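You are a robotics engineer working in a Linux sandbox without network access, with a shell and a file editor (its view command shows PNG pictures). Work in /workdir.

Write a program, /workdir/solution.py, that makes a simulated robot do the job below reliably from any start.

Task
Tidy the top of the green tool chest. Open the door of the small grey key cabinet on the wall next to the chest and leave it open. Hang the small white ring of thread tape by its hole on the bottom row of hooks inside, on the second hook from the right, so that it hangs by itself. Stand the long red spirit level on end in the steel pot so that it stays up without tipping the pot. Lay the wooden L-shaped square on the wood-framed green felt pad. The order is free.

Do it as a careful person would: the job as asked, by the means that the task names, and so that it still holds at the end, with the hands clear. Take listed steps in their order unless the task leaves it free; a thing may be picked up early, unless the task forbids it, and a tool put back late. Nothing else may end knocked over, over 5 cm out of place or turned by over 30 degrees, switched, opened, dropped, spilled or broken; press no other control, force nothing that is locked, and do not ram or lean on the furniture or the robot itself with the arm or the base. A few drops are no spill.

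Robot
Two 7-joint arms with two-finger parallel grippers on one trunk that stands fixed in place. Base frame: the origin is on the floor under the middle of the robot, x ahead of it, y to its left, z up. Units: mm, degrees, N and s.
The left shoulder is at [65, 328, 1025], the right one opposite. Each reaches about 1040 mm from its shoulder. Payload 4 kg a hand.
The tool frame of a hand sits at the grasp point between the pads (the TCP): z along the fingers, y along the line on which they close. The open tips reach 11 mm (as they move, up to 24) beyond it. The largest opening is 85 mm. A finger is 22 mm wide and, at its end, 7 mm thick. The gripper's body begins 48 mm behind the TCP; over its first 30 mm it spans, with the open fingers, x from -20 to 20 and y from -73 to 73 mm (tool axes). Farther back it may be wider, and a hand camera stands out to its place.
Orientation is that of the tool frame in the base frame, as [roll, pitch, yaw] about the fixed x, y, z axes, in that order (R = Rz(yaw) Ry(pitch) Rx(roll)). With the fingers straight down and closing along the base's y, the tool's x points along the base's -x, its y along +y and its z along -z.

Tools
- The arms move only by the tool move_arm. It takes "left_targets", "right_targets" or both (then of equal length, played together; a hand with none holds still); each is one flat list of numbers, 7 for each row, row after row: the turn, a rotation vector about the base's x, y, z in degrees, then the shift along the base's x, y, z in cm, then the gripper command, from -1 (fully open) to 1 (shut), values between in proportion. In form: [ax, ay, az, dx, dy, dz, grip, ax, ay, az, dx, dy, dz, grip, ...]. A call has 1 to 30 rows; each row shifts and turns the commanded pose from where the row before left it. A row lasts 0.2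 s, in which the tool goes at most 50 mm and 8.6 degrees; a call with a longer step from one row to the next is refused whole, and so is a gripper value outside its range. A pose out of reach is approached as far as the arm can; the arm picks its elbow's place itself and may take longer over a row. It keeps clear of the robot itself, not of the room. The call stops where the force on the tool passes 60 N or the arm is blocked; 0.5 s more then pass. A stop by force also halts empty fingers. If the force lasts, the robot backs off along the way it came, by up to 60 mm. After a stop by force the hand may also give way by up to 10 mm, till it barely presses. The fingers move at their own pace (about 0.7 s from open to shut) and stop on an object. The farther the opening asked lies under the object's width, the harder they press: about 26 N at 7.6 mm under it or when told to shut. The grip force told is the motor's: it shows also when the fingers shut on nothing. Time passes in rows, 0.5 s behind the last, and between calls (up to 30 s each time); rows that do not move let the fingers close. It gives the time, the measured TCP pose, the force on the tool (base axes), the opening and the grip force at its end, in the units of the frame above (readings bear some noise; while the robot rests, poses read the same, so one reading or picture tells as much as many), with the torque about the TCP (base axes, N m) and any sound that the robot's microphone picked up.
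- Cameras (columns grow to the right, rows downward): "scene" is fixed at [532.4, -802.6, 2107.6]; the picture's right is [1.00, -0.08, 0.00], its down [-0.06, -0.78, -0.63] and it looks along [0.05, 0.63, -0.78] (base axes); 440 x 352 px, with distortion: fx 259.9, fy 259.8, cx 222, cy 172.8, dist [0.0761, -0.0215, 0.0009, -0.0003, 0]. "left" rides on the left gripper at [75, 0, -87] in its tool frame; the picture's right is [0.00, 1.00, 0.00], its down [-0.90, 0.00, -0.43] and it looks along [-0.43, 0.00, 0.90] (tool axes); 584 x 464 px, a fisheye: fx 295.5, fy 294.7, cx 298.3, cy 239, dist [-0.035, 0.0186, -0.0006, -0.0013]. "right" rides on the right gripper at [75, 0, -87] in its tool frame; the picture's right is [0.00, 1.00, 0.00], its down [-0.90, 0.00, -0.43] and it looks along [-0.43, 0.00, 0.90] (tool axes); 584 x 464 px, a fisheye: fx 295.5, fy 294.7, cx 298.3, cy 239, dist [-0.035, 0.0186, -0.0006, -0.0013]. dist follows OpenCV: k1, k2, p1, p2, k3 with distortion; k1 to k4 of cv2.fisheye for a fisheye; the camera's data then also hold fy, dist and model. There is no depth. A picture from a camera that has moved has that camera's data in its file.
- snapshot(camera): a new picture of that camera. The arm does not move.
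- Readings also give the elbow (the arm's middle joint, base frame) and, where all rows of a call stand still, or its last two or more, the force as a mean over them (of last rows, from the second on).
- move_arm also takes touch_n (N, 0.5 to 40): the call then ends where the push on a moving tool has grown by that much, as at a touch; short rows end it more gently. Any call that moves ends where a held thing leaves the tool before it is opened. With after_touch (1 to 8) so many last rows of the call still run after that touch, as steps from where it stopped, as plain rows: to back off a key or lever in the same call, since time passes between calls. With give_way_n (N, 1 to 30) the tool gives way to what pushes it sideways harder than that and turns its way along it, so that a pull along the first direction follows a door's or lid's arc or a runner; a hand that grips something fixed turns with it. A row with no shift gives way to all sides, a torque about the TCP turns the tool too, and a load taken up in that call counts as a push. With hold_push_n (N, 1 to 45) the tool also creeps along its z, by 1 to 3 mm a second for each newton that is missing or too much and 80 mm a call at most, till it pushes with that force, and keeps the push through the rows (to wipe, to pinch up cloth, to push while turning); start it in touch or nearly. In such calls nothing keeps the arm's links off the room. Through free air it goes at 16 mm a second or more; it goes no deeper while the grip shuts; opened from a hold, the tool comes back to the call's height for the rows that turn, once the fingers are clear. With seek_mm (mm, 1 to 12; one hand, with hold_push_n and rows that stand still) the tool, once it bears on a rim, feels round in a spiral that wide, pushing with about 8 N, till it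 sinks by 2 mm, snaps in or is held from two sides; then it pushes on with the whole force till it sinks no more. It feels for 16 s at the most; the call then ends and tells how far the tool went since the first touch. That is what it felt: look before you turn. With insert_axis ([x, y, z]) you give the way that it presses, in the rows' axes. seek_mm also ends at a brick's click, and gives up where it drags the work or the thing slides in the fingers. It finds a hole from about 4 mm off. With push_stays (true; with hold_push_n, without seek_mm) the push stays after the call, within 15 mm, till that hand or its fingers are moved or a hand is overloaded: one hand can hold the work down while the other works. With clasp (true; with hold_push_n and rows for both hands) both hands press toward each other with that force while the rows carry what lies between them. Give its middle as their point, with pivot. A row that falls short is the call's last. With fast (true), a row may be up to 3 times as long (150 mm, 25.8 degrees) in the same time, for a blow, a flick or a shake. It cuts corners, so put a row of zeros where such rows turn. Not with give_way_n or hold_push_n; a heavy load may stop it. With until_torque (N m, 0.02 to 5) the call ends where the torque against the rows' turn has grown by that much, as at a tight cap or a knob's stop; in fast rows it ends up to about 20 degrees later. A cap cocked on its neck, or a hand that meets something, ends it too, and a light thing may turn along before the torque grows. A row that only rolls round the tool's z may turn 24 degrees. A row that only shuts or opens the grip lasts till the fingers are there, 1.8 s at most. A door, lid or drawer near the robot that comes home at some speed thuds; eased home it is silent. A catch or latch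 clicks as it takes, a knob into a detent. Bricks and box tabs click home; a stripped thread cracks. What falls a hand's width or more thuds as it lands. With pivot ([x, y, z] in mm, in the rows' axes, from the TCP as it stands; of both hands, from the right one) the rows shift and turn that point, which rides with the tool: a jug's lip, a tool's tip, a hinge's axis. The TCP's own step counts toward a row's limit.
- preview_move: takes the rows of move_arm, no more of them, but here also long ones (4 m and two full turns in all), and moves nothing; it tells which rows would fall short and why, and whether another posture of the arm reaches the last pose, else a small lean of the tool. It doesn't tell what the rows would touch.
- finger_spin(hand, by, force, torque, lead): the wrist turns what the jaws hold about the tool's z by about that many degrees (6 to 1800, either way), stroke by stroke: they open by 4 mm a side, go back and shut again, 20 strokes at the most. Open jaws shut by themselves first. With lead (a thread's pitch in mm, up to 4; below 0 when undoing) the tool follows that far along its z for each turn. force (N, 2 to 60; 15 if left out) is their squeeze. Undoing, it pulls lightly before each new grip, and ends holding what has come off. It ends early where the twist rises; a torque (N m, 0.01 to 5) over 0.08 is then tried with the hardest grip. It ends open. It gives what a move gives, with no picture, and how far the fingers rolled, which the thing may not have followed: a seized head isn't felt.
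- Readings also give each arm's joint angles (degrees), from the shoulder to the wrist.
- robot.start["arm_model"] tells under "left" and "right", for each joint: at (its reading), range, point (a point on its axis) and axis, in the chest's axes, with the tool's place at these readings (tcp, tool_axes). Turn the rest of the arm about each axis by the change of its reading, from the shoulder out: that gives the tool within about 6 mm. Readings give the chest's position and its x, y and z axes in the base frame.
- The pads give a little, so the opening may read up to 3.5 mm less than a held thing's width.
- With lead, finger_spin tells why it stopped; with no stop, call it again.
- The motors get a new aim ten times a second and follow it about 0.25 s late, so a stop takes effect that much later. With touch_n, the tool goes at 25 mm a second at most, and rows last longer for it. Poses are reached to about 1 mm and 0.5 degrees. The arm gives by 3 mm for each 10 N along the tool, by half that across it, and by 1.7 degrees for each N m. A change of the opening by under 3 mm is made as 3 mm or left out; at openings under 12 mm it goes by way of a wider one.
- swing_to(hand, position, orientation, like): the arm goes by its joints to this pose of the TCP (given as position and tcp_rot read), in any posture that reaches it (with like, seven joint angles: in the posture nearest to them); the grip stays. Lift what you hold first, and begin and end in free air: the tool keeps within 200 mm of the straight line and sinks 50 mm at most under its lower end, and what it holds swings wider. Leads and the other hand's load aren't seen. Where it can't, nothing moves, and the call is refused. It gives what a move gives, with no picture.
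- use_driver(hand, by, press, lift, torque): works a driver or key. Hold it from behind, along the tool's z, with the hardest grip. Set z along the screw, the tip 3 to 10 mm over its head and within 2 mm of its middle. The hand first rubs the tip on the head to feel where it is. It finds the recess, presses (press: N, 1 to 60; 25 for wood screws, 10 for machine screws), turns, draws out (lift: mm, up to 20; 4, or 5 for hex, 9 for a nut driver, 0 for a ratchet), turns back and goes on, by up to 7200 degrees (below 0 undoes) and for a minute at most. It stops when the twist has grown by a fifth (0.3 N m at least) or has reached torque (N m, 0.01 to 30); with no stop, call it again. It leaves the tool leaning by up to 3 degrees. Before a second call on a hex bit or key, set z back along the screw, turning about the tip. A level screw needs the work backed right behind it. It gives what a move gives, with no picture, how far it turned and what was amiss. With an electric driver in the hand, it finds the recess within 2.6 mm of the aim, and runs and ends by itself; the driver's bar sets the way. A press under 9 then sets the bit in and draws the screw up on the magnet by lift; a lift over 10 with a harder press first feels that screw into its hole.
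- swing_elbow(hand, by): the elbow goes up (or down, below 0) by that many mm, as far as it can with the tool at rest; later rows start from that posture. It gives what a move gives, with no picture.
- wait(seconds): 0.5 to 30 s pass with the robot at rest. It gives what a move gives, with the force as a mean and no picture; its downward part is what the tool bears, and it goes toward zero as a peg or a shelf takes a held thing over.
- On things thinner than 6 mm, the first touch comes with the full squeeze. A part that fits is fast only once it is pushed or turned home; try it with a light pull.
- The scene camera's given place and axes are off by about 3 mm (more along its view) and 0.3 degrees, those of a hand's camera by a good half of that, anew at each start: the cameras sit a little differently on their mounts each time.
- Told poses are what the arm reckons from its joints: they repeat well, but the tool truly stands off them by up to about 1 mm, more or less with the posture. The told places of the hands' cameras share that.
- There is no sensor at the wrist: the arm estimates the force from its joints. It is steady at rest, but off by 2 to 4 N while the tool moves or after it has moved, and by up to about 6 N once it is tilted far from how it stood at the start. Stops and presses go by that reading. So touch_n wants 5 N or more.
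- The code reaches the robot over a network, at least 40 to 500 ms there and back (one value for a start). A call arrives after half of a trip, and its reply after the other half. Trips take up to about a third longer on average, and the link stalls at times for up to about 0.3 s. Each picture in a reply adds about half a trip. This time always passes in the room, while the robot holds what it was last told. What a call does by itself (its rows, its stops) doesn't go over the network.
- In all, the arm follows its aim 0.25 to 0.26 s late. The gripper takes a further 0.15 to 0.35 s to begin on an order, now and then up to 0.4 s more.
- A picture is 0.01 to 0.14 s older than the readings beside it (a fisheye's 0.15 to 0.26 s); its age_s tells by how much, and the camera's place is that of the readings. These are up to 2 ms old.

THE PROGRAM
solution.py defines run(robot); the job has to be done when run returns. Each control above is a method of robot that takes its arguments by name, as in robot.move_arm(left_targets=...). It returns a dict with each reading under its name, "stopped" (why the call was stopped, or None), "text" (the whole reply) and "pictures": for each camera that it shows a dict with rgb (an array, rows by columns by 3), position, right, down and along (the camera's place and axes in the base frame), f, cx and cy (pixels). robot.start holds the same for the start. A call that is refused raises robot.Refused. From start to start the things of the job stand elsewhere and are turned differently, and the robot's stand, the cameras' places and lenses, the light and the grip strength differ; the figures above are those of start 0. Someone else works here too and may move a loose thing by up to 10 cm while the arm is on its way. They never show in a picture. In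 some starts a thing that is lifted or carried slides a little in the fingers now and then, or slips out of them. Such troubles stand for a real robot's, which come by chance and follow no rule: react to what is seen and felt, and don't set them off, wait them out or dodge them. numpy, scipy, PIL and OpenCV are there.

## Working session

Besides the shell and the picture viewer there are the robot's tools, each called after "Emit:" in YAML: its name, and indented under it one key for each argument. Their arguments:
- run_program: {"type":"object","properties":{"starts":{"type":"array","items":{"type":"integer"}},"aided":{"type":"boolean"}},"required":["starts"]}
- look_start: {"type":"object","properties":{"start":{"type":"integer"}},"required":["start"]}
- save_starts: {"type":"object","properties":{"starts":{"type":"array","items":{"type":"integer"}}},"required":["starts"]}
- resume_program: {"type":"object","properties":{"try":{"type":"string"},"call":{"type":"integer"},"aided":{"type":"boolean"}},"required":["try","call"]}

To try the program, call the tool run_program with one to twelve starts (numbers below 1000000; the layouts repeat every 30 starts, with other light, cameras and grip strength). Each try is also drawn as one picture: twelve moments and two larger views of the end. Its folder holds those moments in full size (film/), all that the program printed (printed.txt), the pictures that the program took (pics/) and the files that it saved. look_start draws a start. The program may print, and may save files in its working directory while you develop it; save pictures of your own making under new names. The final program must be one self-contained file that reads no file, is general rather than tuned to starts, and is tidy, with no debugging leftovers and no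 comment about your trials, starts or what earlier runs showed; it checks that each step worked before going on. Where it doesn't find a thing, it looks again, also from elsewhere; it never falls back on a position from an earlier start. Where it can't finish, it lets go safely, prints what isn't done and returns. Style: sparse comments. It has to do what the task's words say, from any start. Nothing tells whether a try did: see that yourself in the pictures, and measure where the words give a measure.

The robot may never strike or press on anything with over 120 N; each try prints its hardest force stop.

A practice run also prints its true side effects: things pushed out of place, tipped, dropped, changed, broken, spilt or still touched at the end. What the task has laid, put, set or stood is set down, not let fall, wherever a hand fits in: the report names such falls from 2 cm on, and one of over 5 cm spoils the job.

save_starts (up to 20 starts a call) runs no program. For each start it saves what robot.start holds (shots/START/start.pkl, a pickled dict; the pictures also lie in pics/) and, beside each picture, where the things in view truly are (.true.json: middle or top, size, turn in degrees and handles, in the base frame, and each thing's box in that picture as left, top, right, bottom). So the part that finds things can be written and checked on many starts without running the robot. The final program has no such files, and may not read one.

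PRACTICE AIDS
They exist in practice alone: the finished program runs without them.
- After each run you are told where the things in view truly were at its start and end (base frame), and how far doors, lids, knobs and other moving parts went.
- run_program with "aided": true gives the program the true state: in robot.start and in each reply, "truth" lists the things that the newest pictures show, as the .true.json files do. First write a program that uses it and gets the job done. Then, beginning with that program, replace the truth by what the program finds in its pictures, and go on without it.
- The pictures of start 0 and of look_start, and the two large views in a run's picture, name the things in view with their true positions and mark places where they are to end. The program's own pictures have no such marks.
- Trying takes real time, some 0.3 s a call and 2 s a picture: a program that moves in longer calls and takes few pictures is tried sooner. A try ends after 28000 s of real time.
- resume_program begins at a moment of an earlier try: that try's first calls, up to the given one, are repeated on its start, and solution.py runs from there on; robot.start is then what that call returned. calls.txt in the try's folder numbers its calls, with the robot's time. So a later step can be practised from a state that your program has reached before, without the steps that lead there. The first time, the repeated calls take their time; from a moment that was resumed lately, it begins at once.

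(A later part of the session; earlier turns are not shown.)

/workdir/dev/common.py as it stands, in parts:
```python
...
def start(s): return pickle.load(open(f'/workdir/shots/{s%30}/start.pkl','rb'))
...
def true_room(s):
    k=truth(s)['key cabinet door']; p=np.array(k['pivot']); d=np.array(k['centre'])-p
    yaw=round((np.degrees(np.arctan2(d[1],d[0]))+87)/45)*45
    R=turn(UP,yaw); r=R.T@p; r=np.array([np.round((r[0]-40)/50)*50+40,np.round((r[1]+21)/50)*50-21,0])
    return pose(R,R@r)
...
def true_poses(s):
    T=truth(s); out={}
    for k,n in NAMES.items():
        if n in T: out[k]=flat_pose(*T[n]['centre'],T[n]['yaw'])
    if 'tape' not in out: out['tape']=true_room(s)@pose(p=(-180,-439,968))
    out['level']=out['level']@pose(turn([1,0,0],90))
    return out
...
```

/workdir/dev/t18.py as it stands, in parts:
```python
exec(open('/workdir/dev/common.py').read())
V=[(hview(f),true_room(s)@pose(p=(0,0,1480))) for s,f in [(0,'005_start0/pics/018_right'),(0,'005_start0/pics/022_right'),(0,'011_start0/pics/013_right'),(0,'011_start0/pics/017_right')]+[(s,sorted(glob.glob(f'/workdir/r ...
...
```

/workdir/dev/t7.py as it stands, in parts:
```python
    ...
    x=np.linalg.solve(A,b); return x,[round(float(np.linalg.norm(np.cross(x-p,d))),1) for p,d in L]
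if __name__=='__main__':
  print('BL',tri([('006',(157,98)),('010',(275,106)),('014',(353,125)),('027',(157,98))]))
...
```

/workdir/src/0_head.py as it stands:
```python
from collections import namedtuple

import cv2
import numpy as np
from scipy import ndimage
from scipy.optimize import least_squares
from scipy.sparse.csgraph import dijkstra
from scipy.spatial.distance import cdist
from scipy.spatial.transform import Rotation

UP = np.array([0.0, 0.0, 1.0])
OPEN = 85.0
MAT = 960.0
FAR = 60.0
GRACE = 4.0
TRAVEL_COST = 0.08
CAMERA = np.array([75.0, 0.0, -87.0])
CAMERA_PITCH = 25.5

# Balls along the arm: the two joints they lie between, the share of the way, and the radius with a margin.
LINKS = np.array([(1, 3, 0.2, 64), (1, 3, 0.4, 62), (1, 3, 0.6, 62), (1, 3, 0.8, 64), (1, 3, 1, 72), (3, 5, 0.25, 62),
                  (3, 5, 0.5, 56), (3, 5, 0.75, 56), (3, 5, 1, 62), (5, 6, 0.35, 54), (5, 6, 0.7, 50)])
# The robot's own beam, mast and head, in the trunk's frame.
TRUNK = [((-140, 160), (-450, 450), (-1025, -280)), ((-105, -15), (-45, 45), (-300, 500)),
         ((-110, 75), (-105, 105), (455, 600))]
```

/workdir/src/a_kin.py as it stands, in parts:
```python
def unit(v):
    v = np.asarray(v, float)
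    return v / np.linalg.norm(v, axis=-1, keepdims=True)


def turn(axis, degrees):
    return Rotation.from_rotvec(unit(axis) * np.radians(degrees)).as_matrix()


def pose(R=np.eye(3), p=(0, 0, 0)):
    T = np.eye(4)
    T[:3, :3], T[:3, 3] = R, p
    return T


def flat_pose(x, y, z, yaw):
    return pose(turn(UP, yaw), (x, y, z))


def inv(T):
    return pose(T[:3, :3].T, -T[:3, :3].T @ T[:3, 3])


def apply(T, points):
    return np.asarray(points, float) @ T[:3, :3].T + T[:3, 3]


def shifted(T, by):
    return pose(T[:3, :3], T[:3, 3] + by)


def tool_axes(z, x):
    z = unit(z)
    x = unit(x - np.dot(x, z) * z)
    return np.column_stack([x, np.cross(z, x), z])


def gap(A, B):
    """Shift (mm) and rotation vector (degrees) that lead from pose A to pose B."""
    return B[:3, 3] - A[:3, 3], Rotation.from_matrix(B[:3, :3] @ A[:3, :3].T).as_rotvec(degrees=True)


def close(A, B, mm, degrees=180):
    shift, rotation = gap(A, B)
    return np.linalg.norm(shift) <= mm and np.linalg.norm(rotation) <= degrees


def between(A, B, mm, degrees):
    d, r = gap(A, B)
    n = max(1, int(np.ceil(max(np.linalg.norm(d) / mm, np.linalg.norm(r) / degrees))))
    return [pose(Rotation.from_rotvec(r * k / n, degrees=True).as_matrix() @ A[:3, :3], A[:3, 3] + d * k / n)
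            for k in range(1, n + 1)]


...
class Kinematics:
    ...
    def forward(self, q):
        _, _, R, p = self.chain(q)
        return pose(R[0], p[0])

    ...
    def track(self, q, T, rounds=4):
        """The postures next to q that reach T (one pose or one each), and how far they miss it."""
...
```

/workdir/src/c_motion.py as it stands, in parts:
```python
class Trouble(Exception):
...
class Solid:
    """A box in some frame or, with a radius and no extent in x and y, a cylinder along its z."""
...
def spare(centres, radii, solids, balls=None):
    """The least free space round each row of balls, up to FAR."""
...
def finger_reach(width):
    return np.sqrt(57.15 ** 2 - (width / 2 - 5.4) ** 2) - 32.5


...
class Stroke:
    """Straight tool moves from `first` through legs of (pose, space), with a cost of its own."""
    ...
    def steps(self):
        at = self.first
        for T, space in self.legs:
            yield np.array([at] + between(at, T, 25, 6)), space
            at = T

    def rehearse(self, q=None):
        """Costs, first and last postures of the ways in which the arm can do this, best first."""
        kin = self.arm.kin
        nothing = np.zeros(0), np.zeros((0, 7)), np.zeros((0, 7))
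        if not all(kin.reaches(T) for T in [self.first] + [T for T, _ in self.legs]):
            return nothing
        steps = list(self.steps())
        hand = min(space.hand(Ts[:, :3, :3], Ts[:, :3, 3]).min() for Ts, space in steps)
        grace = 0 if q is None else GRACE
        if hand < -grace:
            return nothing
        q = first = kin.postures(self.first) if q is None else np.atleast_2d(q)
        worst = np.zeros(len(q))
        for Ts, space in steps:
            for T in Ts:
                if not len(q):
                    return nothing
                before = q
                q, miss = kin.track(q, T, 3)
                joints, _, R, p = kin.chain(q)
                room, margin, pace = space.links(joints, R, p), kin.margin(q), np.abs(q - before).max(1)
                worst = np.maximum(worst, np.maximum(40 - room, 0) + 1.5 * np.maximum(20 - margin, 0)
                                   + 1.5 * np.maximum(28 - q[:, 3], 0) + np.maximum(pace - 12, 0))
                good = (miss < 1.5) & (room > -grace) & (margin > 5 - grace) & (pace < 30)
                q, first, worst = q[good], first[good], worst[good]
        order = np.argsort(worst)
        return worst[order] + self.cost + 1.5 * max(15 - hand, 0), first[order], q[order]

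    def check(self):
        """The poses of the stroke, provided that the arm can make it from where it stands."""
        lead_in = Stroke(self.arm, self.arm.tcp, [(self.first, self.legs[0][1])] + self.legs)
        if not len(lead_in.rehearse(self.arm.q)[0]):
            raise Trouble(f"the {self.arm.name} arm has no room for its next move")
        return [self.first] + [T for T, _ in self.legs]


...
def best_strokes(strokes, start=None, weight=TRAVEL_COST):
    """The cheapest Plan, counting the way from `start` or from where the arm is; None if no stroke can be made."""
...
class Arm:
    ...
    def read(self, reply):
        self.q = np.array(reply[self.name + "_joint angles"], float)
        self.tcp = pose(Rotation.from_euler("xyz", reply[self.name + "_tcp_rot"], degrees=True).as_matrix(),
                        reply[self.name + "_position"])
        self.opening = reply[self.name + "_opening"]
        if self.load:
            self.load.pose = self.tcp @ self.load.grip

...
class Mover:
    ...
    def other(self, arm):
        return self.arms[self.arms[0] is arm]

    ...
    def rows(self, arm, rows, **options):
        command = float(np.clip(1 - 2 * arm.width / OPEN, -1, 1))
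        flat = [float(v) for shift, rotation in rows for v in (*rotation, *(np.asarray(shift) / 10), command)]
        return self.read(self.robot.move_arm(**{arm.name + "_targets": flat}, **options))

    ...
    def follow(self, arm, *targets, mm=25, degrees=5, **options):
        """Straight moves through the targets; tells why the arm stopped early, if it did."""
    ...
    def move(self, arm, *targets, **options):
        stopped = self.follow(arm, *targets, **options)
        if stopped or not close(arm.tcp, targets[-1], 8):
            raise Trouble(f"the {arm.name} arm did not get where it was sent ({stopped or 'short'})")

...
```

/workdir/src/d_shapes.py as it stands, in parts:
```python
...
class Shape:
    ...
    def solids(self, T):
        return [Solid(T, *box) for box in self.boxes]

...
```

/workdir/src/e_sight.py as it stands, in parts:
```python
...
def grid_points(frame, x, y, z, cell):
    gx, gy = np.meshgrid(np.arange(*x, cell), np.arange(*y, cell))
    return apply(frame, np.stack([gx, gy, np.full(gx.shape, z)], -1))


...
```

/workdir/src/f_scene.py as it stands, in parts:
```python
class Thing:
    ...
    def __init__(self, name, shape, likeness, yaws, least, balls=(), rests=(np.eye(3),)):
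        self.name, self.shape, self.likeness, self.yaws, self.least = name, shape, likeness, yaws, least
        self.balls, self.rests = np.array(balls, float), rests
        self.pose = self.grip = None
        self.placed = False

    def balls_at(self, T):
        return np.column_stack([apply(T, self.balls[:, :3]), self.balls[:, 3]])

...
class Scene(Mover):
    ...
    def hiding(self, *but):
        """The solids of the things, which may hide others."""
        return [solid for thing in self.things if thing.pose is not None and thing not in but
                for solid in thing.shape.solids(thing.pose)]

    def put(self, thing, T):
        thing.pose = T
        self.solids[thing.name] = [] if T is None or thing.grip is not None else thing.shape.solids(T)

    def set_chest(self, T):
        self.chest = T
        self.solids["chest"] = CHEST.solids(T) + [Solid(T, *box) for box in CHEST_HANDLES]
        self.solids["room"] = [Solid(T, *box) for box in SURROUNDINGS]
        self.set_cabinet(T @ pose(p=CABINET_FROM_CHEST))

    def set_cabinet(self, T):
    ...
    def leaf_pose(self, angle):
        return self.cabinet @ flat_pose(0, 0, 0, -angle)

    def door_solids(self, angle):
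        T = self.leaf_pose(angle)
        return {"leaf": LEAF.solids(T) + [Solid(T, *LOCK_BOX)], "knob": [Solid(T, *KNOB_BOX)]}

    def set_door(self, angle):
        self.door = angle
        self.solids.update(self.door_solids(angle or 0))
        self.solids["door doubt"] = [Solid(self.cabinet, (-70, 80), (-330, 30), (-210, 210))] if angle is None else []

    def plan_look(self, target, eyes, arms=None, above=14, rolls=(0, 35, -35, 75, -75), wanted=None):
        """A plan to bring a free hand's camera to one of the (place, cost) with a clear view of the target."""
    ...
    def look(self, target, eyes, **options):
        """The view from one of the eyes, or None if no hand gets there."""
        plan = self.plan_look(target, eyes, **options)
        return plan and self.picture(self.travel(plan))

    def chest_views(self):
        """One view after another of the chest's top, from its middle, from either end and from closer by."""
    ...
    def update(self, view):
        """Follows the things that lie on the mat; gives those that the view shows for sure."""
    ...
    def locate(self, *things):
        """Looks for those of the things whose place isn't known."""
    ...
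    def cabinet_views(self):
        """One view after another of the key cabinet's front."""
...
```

```bash
cd /workdir && python - <<'E'
s=open('src/c_motion.py').read()
s=s.replace('''        at = self.first
        for T, space in self.legs:
            yield np.array([at] + between(at, T, 25, 6)), space
            at = T
''','''        poses = [self.first]
        for k, (T, space) in enumerate(self.legs):
            poses = poses[-1:] + between(poses[-1], T, 25, 6)
            yield np.array(poses[k > 0:]), space
''')
s=s.replace('''        hand = min(space.hand(Ts[:, :3, :3], Ts[:, :3, 3]).min() for Ts, space in steps)
        grace = 0 if q is None else GRACE
        if hand < -grace:
            return nothing
''','''        hand, grace = FAR, 0 if q is None else GRACE
        for Ts, space in steps:
            hand = min(hand, space.hand(Ts[:, :3, :3], Ts[:, :3, 3]).min())
            if hand < -grace:
                return nothing
''')
open('src/c_motion.py','w').write(s)
s=open('src/f_scene.py').read()
s=s.replace('''        self.solids["chest"] = CHEST.solids(T) + [Solid(T, *box) for box in CHEST_HANDLES]
''','''        body, *rim = CHEST.solids(T)
        self.solids["mat"] = [body]
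        self.solids["chest"] = rim + [Solid(T, *box) for box in CHEST_HANDLES]
''')
s=s.replace("        self.pose = self.grip = None\n","        self.pose = self.grip = self.grasp = None\n")
open('src/f_scene.py','w').write(s)
E
cat > src/g_handling.py <<'E'


# A way to hold a thing: its pose in the tool frame, a sideways lean of the hand, and the width gripped.
Grasp = namedtuple("Grasp", "grip lean width cost")


def grasp_at(T, point, heading, tilt, width, cost, lean=0):
    """A grasp, down to the mat, of the thing at T; the fingers tilt toward the heading and close across it."""
    R = turn(UP, heading) @ turn([0, 1, 0], -tilt) @ np.diag([1.0, -1, -1])
    side = -1 if tilt < 0 else 1
    corner = R @ [-11 * side, 0, finger_reach(width)]
    lowest = np.r_[point[:2], MAT + 2] - turn(UP, heading)[:, 0] * side * 11 * (1 - abs(tilt) / 45)
    return Grasp(inv(pose(R, lowest - corner)) @ T, lean, width, cost)


def heading_of(direction):
    return np.degrees(np.arctan2(direction[1], direction[0]))


def clear_width(grasp):
    return min(grasp.width + 32, OPEN)


class Handler(Scene):
    """Picks things up and sets them down."""

    def read(self, reply):
        stopped = super().read(reply)
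        for arm in self.arms:
            if arm.load and arm.opening < arm.load.grasp.width - 9:
                thing = self.unload(arm)
                self.put(thing, None)
                raise Trouble(f"the {thing.name} slipped out of the fingers")
        return stopped

    def unload(self, arm):
        thing, arm.load = arm.load, None
        thing.grip = None
        self.put(thing, thing.pose)
        return thing

    def pick_stroke(self, arm, thing, grasp):
        T = thing.pose @ inv(grasp.grip)
        T = pose(turn(np.cross(T[:3, 1], UP), grasp.lean) @ T[:3, :3], T[:3, 3] + UP * abs(grasp.lean) / 4)
        opened = self.space(arm, clear_width(grasp), touch=["mat"])
        shut = self.space(arm, grasp.width, touch=["mat"], **{thing.name: []})
        return Stroke(arm, shifted(T, 75 * unit(UP - T[:3, 2])), [(T, opened), (shifted(T, 60 * UP), shut)],
                      grasp.cost, grasp=grasp)

    def plan_pick(self, thing, groups, onward):
        """The pick that, together with the best onward stroke, costs least. A group's grasps share their sequel."""
        picks = [best_strokes([self.pick_stroke(arm, thing, grasp) for grasp in group])
                 for arm in self.arms for group in groups]
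        best, least = None, np.inf
        for pick in sorted(filter(None, picks), key=lambda plan: plan.cost):
            if pick.cost + 25 > least:
                break
            grasp = pick.stroke.grasp
            solids, self.solids = self.solids, {**self.solids, thing.name: []}
            sequel = best_strokes(onward(pick.stroke.arm, grasp.grip, grasp.width), pick.last, CARRY_COST)
            self.solids = solids
            total = pick.cost + (sequel.cost if sequel else 1e4)
            if total < least:
                best, least = pick, total
        if not best:
            raise Trouble(f"no hand reaches the {thing.name}")
        return best

    def confirm(self, arm, thing, mm):
        """Looks whether the thing still lies where it was last seen."""
        before = thing.pose
        if thing not in self.update(self.picture(arm)):
            self.put(thing, None)
            raise Trouble(f"the {thing.name} is no longer where it was")
        if not close(before, thing.pose, mm, 10):
            raise Trouble(f"the {thing.name} has moved")

    def take(self, thing, grasps, onward):
        """The arm that holds the thing, after picking it up if need be."""
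        if thing.grip is not None:
            return next(arm for arm in self.arms if arm.load is thing)
        self.locate(thing)
        plan = self.plan_pick(thing, grasps(), onward)
        arm, grasp = plan.stroke.arm, plan.stroke.grasp
        self.grip(arm, clear_width(grasp))
        self.travel(plan)
        self.confirm(arm, thing, 20)
        above, at, lifted = self.pick_stroke(arm, thing, grasp).check()
        try:
            self.move(arm, above)
            self.move(arm, at, touch_n=10)
            self.confirm(arm, thing, 6)
            self.grip(arm, 0)
            if abs(arm.opening - grasp.width + 1.5) > 5:
                raise Trouble(f"the fingers missed the {thing.name}")
        except Trouble:
            self.grip(arm, clear_width(grasp))
            self.follow(arm, above)
            raise
        arm.load, thing.grasp, thing.grip = thing, grasp, grasp.grip
        thing.rest = pose(thing.pose[:3, :3], (0, 0, thing.pose[2, 3]))
        self.put(thing, arm.tcp @ grasp.grip)
        self.move(arm, lifted, mm=10)
        self.measure_grip(arm, [self.picture(arm)])
        return arm

    def measure_grip(self, arm, views, side_play=0.5):
        """Finds how the load sits in the fingers, between which it can slide and swivel."""
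        thing = arm.load
        axes = arm.tcp[:3, :3]

        def attempt(shift, swivel):
            T = arm.tcp @ pose(turn([0, 1, 0], swivel), shift) @ thing.grip
            return fit(thing.shape, T, views, (6, side_play, 6, 0.4, 6, 0.4), axes=axes, spans=(8, 5, 3, 2, 1.5))

        found = attempt((0, 0, 0), 0)
        if found.share < 0.75:
            found = max([found] + [attempt((x, 0, z), swivel) for x in (-14, 0, 14) for z in (-10, 0, 10)
                                   for swivel in (-20, 0, 20)], key=lambda f: f.merit)
        if found.share < 0.45 or found.count < 25:
            raise Trouble(f"the {thing.name} can't be made out in the hand")
        thing.pose, thing.grip = found.pose, inv(arm.tcp) @ found.pose

    def carry(self, arm, onward):
        """Takes the load to the beginning of the best onward stroke."""
        thing = arm.load
        plan = best_strokes(onward(arm, thing.grip, thing.grasp.width), weight=CARRY_COST)
        if not plan:
            self.set_aside(arm)
            raise Trouble(f"the {thing.name} has to be taken another way")
        self.travel(plan)
        return plan.stroke

    def place_stroke(self, arm, thing, grip, width, T, height, touch, cost=0.0, **notes):
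        """Lowers the thing from `height` to T, lets go and draws back."""
        at = T @ inv(grip)
        loaded = self.space(arm, width, thing.balls_at(grip), touch)
        opened = self.space(arm, min(width + 32, OPEN), touch=touch)
        back = -at[:3, 2] if thing is self.level and T[2, 0] ** 2 > 0.5 else unit(UP - at[:3, 2])
        return Stroke(arm, shifted(at, height * UP), [(at, loaded), (shifted(at, 80 * back), opened)], cost, **notes)

    def lower(self, arm, at):
        """Goes down until the load bears, which is expected at the given pose."""
        if arm.tcp[2, 3] > at[2, 3] + 8:
            self.move(arm, shifted(at, 6 * UP), touch_n=9)
        for _ in range(3):
            touched = self.follow(arm, shifted(at, -10 * UP), mm=1, touch_n=5)
            if arm.tcp[2, 3] < at[2, 3] + 3:
                break
        if not touched or not close(arm.tcp, at, 9):
            raise Trouble(f"the {arm.load.name} did not come to bear")

    def release(self, arm, back, width=None):
        thing = self.unload(arm)
        self.grip(arm, width or clear_width(thing.grasp))
        self.move(arm, back, mm=12)

    def set_aside(self, arm):
        """Puts the load down on a free part of the mat."""
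        thing = arm.load
        others = [solid for name, group in self.solids.items() if name != "mat" for solid in group]
        strokes = []
        for x, y in grid_points(self.chest, (-240, 241), (-120, 161), 0, 40).reshape(-1, 3)[:, :2]:
            for yaw in range(0, 360, 30):
                T = flat_pose(x, y, 0, yaw) @ thing.rest
                balls = thing.balls_at(T)
                room = spare(balls[None, :, :3], balls[:, 3], others)[0]
                if room > 8:
                    strokes.append(self.place_stroke(arm, thing, thing.grip, thing.grasp.width, T, 60, ["mat"],
                                                     max(40 - room, 0) + self.rng.uniform(0, 40)))
        plan = best_strokes(strokes)
        if not plan:
            raise Trouble(f"there is no room to put the {thing.name} down")
        self.travel(plan)
        _, at, back = plan.stroke.check()
        self.lower(arm, at)
        self.release(arm, back)
E
cat > src/h_job.py <<'E'


class Job(Handler):
    def door_strokes(self, arm, goal, cost):
        """Ways to take the knob between level pads, in which it can swivel, and to lead it round to the goal."""
        angles = np.linspace(self.door, goal, int(abs(goal - self.door) / 5) + 2)
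        spaces = [self.space(arm, 34, touch=["knob"], **self.door_solids(angle)) for angle in angles]
        before, after = (self.space(arm, 62, touch=["knob"], **self.door_solids(angle)) for angle in angles[[0, -1]])
        for first_slant, last_slant, side in product((0, -15, 20, 40), (45, 25, 65), (1, -1)):
            arc = [self.leaf_pose(angle) @ pose(turn(UP, slant) @ tool_axes([1, 0, 0], [0, side, 0]), KNOB) @ pose(p=-9 * UP)
                   for angle, slant in zip(angles, np.linspace(first_slant, last_slant, len(angles)))]
            legs = [(arc[0], before), *zip(arc[1:], spaces[1:]), (arc[-1] @ pose(p=-70 * UP), after)]
            yield Stroke(arm, arc[0] @ pose(p=-70 * UP), legs, cost + abs(first_slant) / 5 + abs(last_slant - 40) / 5)

    def pull_door(self):
        plan = best_strokes([stroke for arm in self.arms for goal, cost in ((98, 0), (88, 20))
                             for stroke in self.door_strokes(arm, goal, cost)])
        if not plan:
            raise Trouble("no hand can lead the door round")
        arm = plan.stroke.arm
        self.grip(arm, 62)
        self.travel(plan)
        before, at, *arc, _ = plan.stroke.check()
        try:
            self.move(arm, before)
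            self.move(arm, at, touch_n=10)
            self.grip(arm, 0)
            if abs(arm.opening - 33) > 6:
                raise Trouble("the fingers missed the knob")
            self.follow(arm, *arc, mm=12)
        finally:
            knob = apply(inv(self.cabinet) @ arm.tcp, 9 * UP)
            if arm.opening > 20:
                self.set_door(max((heading_of(KNOB) - heading_of(knob) + 180) % 360 - 180, 0))
            self.grip(arm, 62)
            self.follow(arm, arm.tcp @ pose(p=-70 * UP), mm=15)

    def open_door(self):
        if self.door is None:
            self.find_cabinet()
        if self.door < 80:
            self.pull_door()
        for view in self.cabinet_views():
            angle = self.measure_door(view)
            if angle is not None:
                self.set_door(angle)
                if angle < 80:
                    raise Trouble("the door is not wide open")
                if self.measure_hooks(view):
                    return
        raise Trouble("the open cabinet can't be made out")

    def tape_grasps(self):
        T = self.tape.pose
        return [[grasp_at(T, T[:3, 3], heading, tilt, 54, cost) for heading in range(0, 360, 15)]
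                for tilt, cost in ((35, 0), (28, 2), (42, 3), (20, 5), (10, 9), (48, 10))]

    def hang_stroke(self, arm, grip, width, R):
        """Leads the ring, turned by R, level over the hook's tip, lowers it, and draws the open fingers back."""
        y, z = HOOKS[TARGET_HOOK], RAILS[0]
        first, near, over, down = (self.cabinet @ pose(R, (x, y, z + dz)) @ inv(grip)
                                   for x, dz in ((-45, -15), (18, -15), (53, -15), (53, -21)))
        loaded = self.space(arm, width, self.tape.balls_at(grip), ["hook"])
        opened = self.space(arm, 66, touch=["hook"])
        return Stroke(arm, first, [(near, loaded), (over, loaded), (down, loaded), (first, opened)], turned=R)

    def hang_strokes(self, arm, grip, width):
        facing = turn([0, 1, 0], -90) @ turn(UP, -heading_of(grip[2, :3] + 1e-6))
        return [self.hang_stroke(arm, grip, width, turn([1, 0, 0], roll) @ facing) for roll in range(0, 360, 20)]

    def hang_tape(self):
        tape = self.tape
        if not self.door or self.door < 80:
            raise Trouble("the door is not open")
        arm = self.take(tape, self.tape_grasps, self.hang_strokes)
        R = self.carry(arm, self.hang_strokes).turned
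        for _ in range(4):
            grip = tape.grip
            view = self.picture(arm)
            self.measure_grip(arm, [view])
            self.measure_hooks(view)
            first, near, over, down, _ = self.hang_stroke(arm, tape.grip, 54, R).check()
            if close(arm.tcp, near, 2.5, 3):
                break
            self.move(arm, near, mm=12)
        try:
            self.move(arm, near, over, mm=3, touch_n=6)
        except Trouble:
            self.follow(arm, near, first)
            raise
        self.follow(arm, down, mm=1, touch_n=6)
        self.release(arm, shifted(arm.tcp, gap(over, first)[0]), 66)
        tape.placed = True
        self.check_tape(self.picture(arm))

    def check_tape(self, view):
        tape = self.tape
        hanging = self.cabinet @ pose(turn([0, 1, 0], -90), (54, HOOKS[TARGET_HOOK], RAILS[0] - 24))
        found = fit(TAPE, hanging, [view], (6, 5, 5, 0, 12, 12), axes=self.cabinet[:3, :3])
        tape.placed = found.share > 0.5 and found.count >= tape.least and close(found.pose, hanging, 14)
        self.put(tape, found.pose if tape.placed else None)
        if not tape.placed:
            raise Trouble("the tape does not hang on its hook")

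    def square_grasps(self):
        T = self.square.pose
        groups = []
        for along, across in ((0, 1), (1, 0)):
            for way, tilt, out in product((1, -1), (0, 20, 35, 45, 55, -20, -35), (0, 25)):
                point = T[:3, 3] + T[:3, along] * out - T[:3, across] * 45
                groups.append([grasp_at(T, point, heading_of(way * T[:3, along]), tilt, 30,
                                        abs(tilt - 15) / 5 + out / 4)])
        return groups

    def lay_stroke(self, arm, grip, width, yaw):
        corners = SQUARE.edges[:, 0] @ turn(UP, yaw).T
        x, y, _ = -(corners.min(0) + corners.max(0)) / 2
        return self.place_stroke(arm, self.square, grip, width, self.pad.pose @ flat_pose(x, y, 18, yaw), 55, ["pad"],
                                 20 * abs(np.sin(np.radians(2 * yaw))), yaw=yaw)

    def lay_strokes(self, arm, grip, width):
        return [self.lay_stroke(arm, grip, width, yaw) for yaw in range(0, 360, 15)]

    def lay_square(self):
        square, pad = self.square, self.pad
        self.locate(pad)
        arm = self.take(square, self.square_grasps, self.lay_strokes)
        yaw = self.carry(arm, self.lay_strokes).yaw
        view = self.picture(arm)
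        self.measure_grip(arm, [view])
        self.confirm(view, pad, 20)
        above, at, back = self.lay_stroke(arm, square.grip, 30, yaw).check()
        self.move(arm, above)
        self.lower(arm, at)
        self.release(arm, back)
        square.placed = True
        self.check_square(self.picture(arm))

    def check_square(self, view):
        square = self.square
        found = fit(SQUARE, square.pose, [view], (8, 8, 3, 2, 2, 5), self.hiding(square, self.pad))
        x, y, z = np.abs(apply(inv(self.pad.pose) @ found.pose, SQUARE.edges[:, 0])).max(0)
        square.placed = found.share > 0.45 and found.count > 40 and x < 98 and y < 73 and z < 33
        self.put(square, found.pose if square.placed else None)
        if not square.placed:
            raise Trouble("the square does not lie on the pad")

    def level_grasps(self):
        T = self.level.pose
        on_edge = abs(T[2, 1]) > 0.7
        spots = [(0, 22)] if on_edge else [(42, 52), (-42, 52)]
        return [[grasp_at(T, apply(T, (x, 0, 0)), heading_of(way * T[:3, 0]), tilt, width,
                          abs(tilt) / 3 + 2 * abs(lean), lean) for lean in (0, 6, -6, 12, -12, 18, -18)]
                for (x, width), way, tilt in product(spots, (1, -1), (0, 14, -14, -28))]

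    def stand_stroke(self, arm, grip, width, R):
        T = pose(R, np.r_[self.pot.pose[:2, 3], MAT + POT_FLOOR + 225])
        return self.place_stroke(arm, self.level, grip, width, T, 130 - POT_FLOOR + 22, ["pot", "mat"], turned=R)

    def stand_strokes(self, arm, grip, width):
        return [self.stand_stroke(arm, grip, width, turn(UP, yaw) @ turn([0, 1, 0], end))
                for yaw in range(0, 360, 20) for end in (90, -90)]

    def watch_pot(self, arm):
        """Brings the free hand's camera to where it sees the pot's mouth and the flat of the level above it."""
        mouth = apply(self.pot.pose, 65 * UP)
        flat = self.level.pose[:3, 2]
        eyes = []
        for heading, rise, distance in product(range(0, 360, 20), (25, 40), (300, 400, 520, 650)):
            way = turn(UP, heading) @ turn([0, 1, 0], -rise)[:, 0]
            slant = 1 - abs(turn(UP, heading)[:, 0] @ flat)
            eyes.append((mouth + distance * way, 30 * slant + (distance - 300) / 10 + (40 - rise) / 3))
        plan = self.plan_look(mouth + 90 * UP, eyes, [self.other(arm)], above=17, rolls=(0, 30, -30),
                              wanted=[mouth, mouth + 60 * UP])
        if not plan:
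            raise Trouble("the free hand can't get a view of the pot")
        watcher = self.travel(plan)
        watcher.settled = True
        return watcher

    def stand_level(self):
        level, pot = self.level, self.pot
        self.locate(pot)
        arm = self.take(level, self.level_grasps, self.stand_strokes)
        R = self.carry(arm, self.stand_strokes).turned
        self.measure_grip(arm, [self.picture(arm)])
        watcher = self.watch_pot(arm)
        for _ in range(5):
            view = self.picture(watcher)
            self.measure_grip(arm, [view], 2)
            self.confirm(view, pot, 40)
            above, at, back = self.stand_stroke(arm, level.grip, level.grasp.width, R).check()
            foot = apply(level.grip, -225 * np.sign(R[2, 0]) * np.eye(3)[0])
            if np.linalg.norm(apply(arm.tcp, foot) - apply(above, foot)) < 1.8 and close(arm.tcp, above, 8, 1):
                break
            self.move(arm, above, mm=12, degrees=2)
        try:
            self.move(arm, shifted(above, -16 * UP), mm=8)
            if self.follow(arm, shifted(above, -36 * UP), mm=1.5, touch_n=6):
                raise Trouble("the level met the pot's rim")
            self.lower(arm, at)
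        except Trouble:
            if arm.load:
                self.follow(arm, above, mm=12)
            raise
        self.release(arm, back)
        level.placed = True
        self.check_level(self.picture(watcher))

    def check_level(self, view):
        level, pot = self.level, self.pot
        found = fit(POT, pot.pose, [view], (6, 6, 0.5, 0, 0, 0), self.hiding(pot))
        upright = found.share > 0.5
        starts = [pose(turn(level.pose[:3, 1], a) @ level.pose[:3, :3], level.pose[:3, 3]) for a in (0, 5, -5)]
        found = max((fit(LEVEL, T, [view], (12, 12, 2, 5, 5, 5), self.hiding(level), spans=(30, 15, 8, 5, 3)) for T in starts),
                    key=lambda f: f.merit)
        level.placed = upright and found.share > 0.5 and found.count >= level.least and abs(found.pose[2, 0]) > 0.96
        self.put(level, found.pose if level.placed else None)
        if not level.placed:
            raise Trouble("the level does not stand in the pot")

    def attempt(self, step, tries):
        for _ in range(tries):
            try:
                step()
                return True
            except (Trouble, self.robot.Refused) as trouble:
                print(f"{step.__name__}: {trouble}")
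        return False

    def free_hands(self):
        for arm in self.arms:
            if arm.load:
                self.set_aside(arm)

    def withdraw(self):
        for arm in self.arms:
            self.park(arm)

    def run(self):
        steps = {"open the key cabinet": self.open_door, "hang up the tape": self.hang_tape,
                 "lay the square on the pad": self.lay_square, "stand the level in the pot": self.stand_level}
        if self.attempt(self.survey, 2):
            for name in 2 * list(steps):
                if name in steps and self.attempt(steps[name], 4):
                    del steps[name]
                self.attempt(self.free_hands, 3)
            self.attempt(self.withdraw, 2)
        print("Not done: " + "; ".join(steps) if steps else "The job is done.")


def run(robot):
    Job(robot).run()
E
python - <<'E'
s=open('/workdir/src/0_head.py').read()
s=s.replace("from collections import namedtuple\n","from collections import namedtuple\nfrom itertools import product\n").replace("TRAVEL_COST = 0.08\n","TRAVEL_COST = 0.08\nCARRY_COST = 0.12\n").replace("MAT = 960.0\n","MAT = 960.0\nPOT_FLOOR = 4.0\n")
open('/workdir/src/0_head.py','w').write(s)
s=open('/workdir/src/g_handling.py').read()
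s=s.replace("def confirm(self, arm, thing, mm):","def confirm(self, view, thing, mm):").replace("if thing not in self.update(self.picture(arm)):","if thing not in self.update(view):")
s=s.replace("self.confirm(arm, thing, 20)","self.confirm(self.picture(arm), thing, 20)").replace("self.confirm(arm, thing, 6)","self.confirm(self.picture(arm), thing, 6)")
open('/workdir/src/g_handling.py','w').write(s)
s=open('/workdir/src/f_scene.py').read()
s=s.replace("self.pose = self.grip = self.grasp = None","self.pose = self.grip = self.grasp = self.rest = None")
open('/workdir/src/f_scene.py','w').write(s)
E
cat > dev/mock.py <<'E'
"""Kinematic mock: perfect perception, real planning. usage: mock.py starts... [-v] [-m seed (move things)]"""
exec(open('/workdir/dev/common.py').read())
VERB='-v' in sys.argv
class Refused(Exception): pass
class Robot:
    Refused=Refused
    def __init__(s,n):
        s.start=start(n); s.job=None; s.calls=0; s.t=0; s.open={'left':85.,'right':85.}; s.least={}
        s.q={a:np.array(s.start[a+'_joint angles']) for a in ('left','right')}
    def reply(s,stopped=None):
        s.calls+=1; r={'stopped':stopped}
        for a in s.job.arms:
            T=a.kin.forward(s.q[a.name]); r[a.name+'_joint angles']=s.q[a.name]; r[a.name+'_position']=T[:3,3]
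            r[a.name+'_tcp_rot']=Rotation.from_matrix(T[:3,:3]).as_euler('xyz',degrees=True); r[a.name+'_opening']=s.open[a.name]
        return r
    def wait(s,seconds): s.t+=seconds; return s.reply()
    def swing_to(s,hand,position,orientation,like):
        s.t+=1+.045*np.abs(s.q[hand]-like).max(); s.q[hand]=np.array(like); return s.reply()
    def move_arm(s,left_targets=None,right_targets=None,touch_n=None):
        a=s.job.arms[left_targets is None]; rows=np.reshape(left_targets or right_targets,(-1,7)); T=a.kin.forward(s.q[a.name])
        w=(1-rows[0,6])/2*85; stop=None
        s.open[a.name]=w if w>0 else s.job.expect
        for r in rows:
            T=pose(Rotation.from_rotvec(r[:3],degrees=True).as_matrix()@T[:3,:3],T[:3,3]+10*r[3:6]); s.t+=.2
            s.q[a.name]=a.kin.track(s.q[a.name],T)[0][0]
            if touch_n==5 and T[2,3]<s.job.floor: stop='touch'; break
        return s.reply(stop)
class Mock(Job):
    def __init__(s,r,n):
        r.job=s; s.n=n; super().__init__(r); s.expect=33; s.log=[]
    def picture(s,arm): s.robot.t+=.8; return None
    def survey(s):
        s.set_chest(true_room(s.n)@pose(p=(-391,-559,960))); P=true_poses(s.n)
        s.solids['clutter']=[Solid(s.chest,(-345,345),(-235,235),(0,140))]
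        g=s.chest_views(); s.look=lambda *a,**k: Job.look(s,*a,**k) or (Job.plan_look(s,*a,**k) and True)
        assert next(g,None), 'no chest view'
        if '-m' in sys.argv:
            rng=np.random.default_rng(int(sys.argv[sys.argv.index('-m')+1])*100+s.n); th={t.name:t for t in s.things}
            ham=[Solid(s.chest,(-290,28),(-198,-82),(0,32))]
            for k in rng.permutation(list(P)):
                for _ in range(30):
                    a=rng.uniform(0,360); T=shifted(P[k],turn(UP,a)[:,0]*rng.uniform(40,100)); T[:3,:3]=turn(UP,rng.uniform(-25,25))@T[:3,:3]
                    pts=apply(T,th[k].shape.edges[:,0]); pts[:,2]=968; L=apply(inv(s.chest),pts)
                    if abs(L[:,0]).max()<330 and abs(L[:,1]).max()<218 and min(so.distance(pts).min() for so in ham+[x for j in P if j!=k for x in th[j].shape.solids(P[j])])>12: P[k]=T; break
        for t in s.things: s.put(t,P[t.name])
        s.solids['clutter']=[Solid(s.chest,(-290,28),(-198,-82),(0,32))]
    def find_cabinet(s): assert next(s.cabinet_views(),None); s.door=0; s.set_cabinet(s.cabinet)
    def measure_door(s,v): return s.door
    def measure_hooks(s,v): return True
    def measure_grip(s,*a): pass
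    def confirm(s,*a): pass
    def check_tape(s,v): pass
    check_square=check_level=check_tape
    def lower(s,arm,at): s.floor=at[2,3]; super().lower(arm,at)
    def plan_pick(s,thing,*a):
        t=time.time(); p=super().plan_pick(thing,*a); g=p.stroke.grasp; s.expect=g.width
        z=(thing.pose@inv(g.grip))[:3,:3]
        s.log.append(f'{thing.name}[t{np.degrees(np.arcsin(z[2,0])):.0f} l{g.lean} {time.time()-t:.0f}s]'); return p
    def travel(s,plan):
        who=sys._getframe(1).f_code.co_name; t=s.robot.t
        a=super().travel(plan); s.log.append(f'{who[:4]}:{a.name[0]}{plan.cost:.0f}' + (f'({s.robot.t-t:.0f}s)' if VERB else '')); return a
    def park(s,arm,*a):
        q=arm.q; super().park(arm,*a)
        if (q!=arm.q).any(): s.log.append('P'+arm.name[0])
    def set_aside(s,arm): s.log.append('ASIDE'); super().set_aside(arm)
if __name__=='__main__':
    args=sys.argv[1:]
    if '-m' in args: del args[args.index('-m'):args.index('-m')+2]
    for n in [int(a) for a in args if a[0]!='-']:
        t=time.time(); r=Robot(n); j=Mock(r,n); print(n,end=' '); j.run(); print('    ',' '.join(j.log),f'| calls {r.calls} sim {r.t:.0f} cpu {time.time()-t:.0f}',flush=True)
E
export OMP_NUM_THREADS=1 OPENBLAS_NUM_THREADS=1; (python dev/mock.py 0 4 7 -v > /tmp/a.txt 2>&1 & python dev/mock.py 1 8 19 -v > /tmp/b.txt 2>&1; wait); cat /tmp/a.txt /tmp/b.txt | cut -c1-400
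```

```text
0 Traceback (most recent call last):
  File "/workdir/dev/mock.py", line 70, in <module>
    t=time.time(); r=Robot(n); j=Mock(r,n); print(n,end=' '); j.run(); print('    ',' '.join(j.log),f'| calls {r.calls} sim {r.t:.0f} cpu {time.time()-t:.0f}',flush=True)
                                                              ~~~~~^^
  File "/workdir/src/h_job.py", line 245, in run
    if name in steps and self.attempt(steps[name], 4):
                         ~~~~~~~~~~~~^^^^^^^^^^^^^^^^
  File "/workdir/src/h_job.py", line 225, in attempt
    step()
    ~~~~^^
  File "/workdir/src/h_job.py", line 40, in open_door
    self.find_cabinet()
    ~~~~~~~~~~~~~~~~~^^
  File "/workdir/dev/mock.py", line 47, in find_cabinet
    def find_cabinet(s): assert next(s.cabinet_views(),None); s.door=0; s.set_cabinet(s.cabinet)
                                ~~~~^^^^^^^^^^^^^^^^^^^^^^^^
AssertionError
1 Traceback (most recent call last):
  File "/workdir/dev/mock.py", line 70, in <module>
    t=time.time(); r=Robot(n); j=Mock(r,n); print(n,end=' '); j.run(); print('    ',' '.join(j.log),f'| calls {r.calls} sim {r.t:.0f} cpu {time.time()-t:.0f}',flush=True)
                                                              ~~~~~^^
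  File "/workdir/src/h_job.py", line 245, in run
    if name in steps and self.attempt(steps[name], 4):
                         ~~~~~~~~~~~~^^^^^^^^^^^^^^^^
  File "/workdir/src/h_job.py", line 225, in attempt
    step()
    ~~~~^^
  File "/workdir/src/h_job.py", line 40, in open_door
    self.find_cabinet()
    ~~~~~~~~~~~~~~~~~^^
  File "/workdir/dev/mock.py", line 47, in find_cabinet
    def find_cabinet(s): assert next(s.cabinet_views(),None); s.door=0; s.set_cabinet(s.cabinet)
                                ~~~~^^^^^^^^^^^^^^^^^^^^^^^^
AssertionError
```

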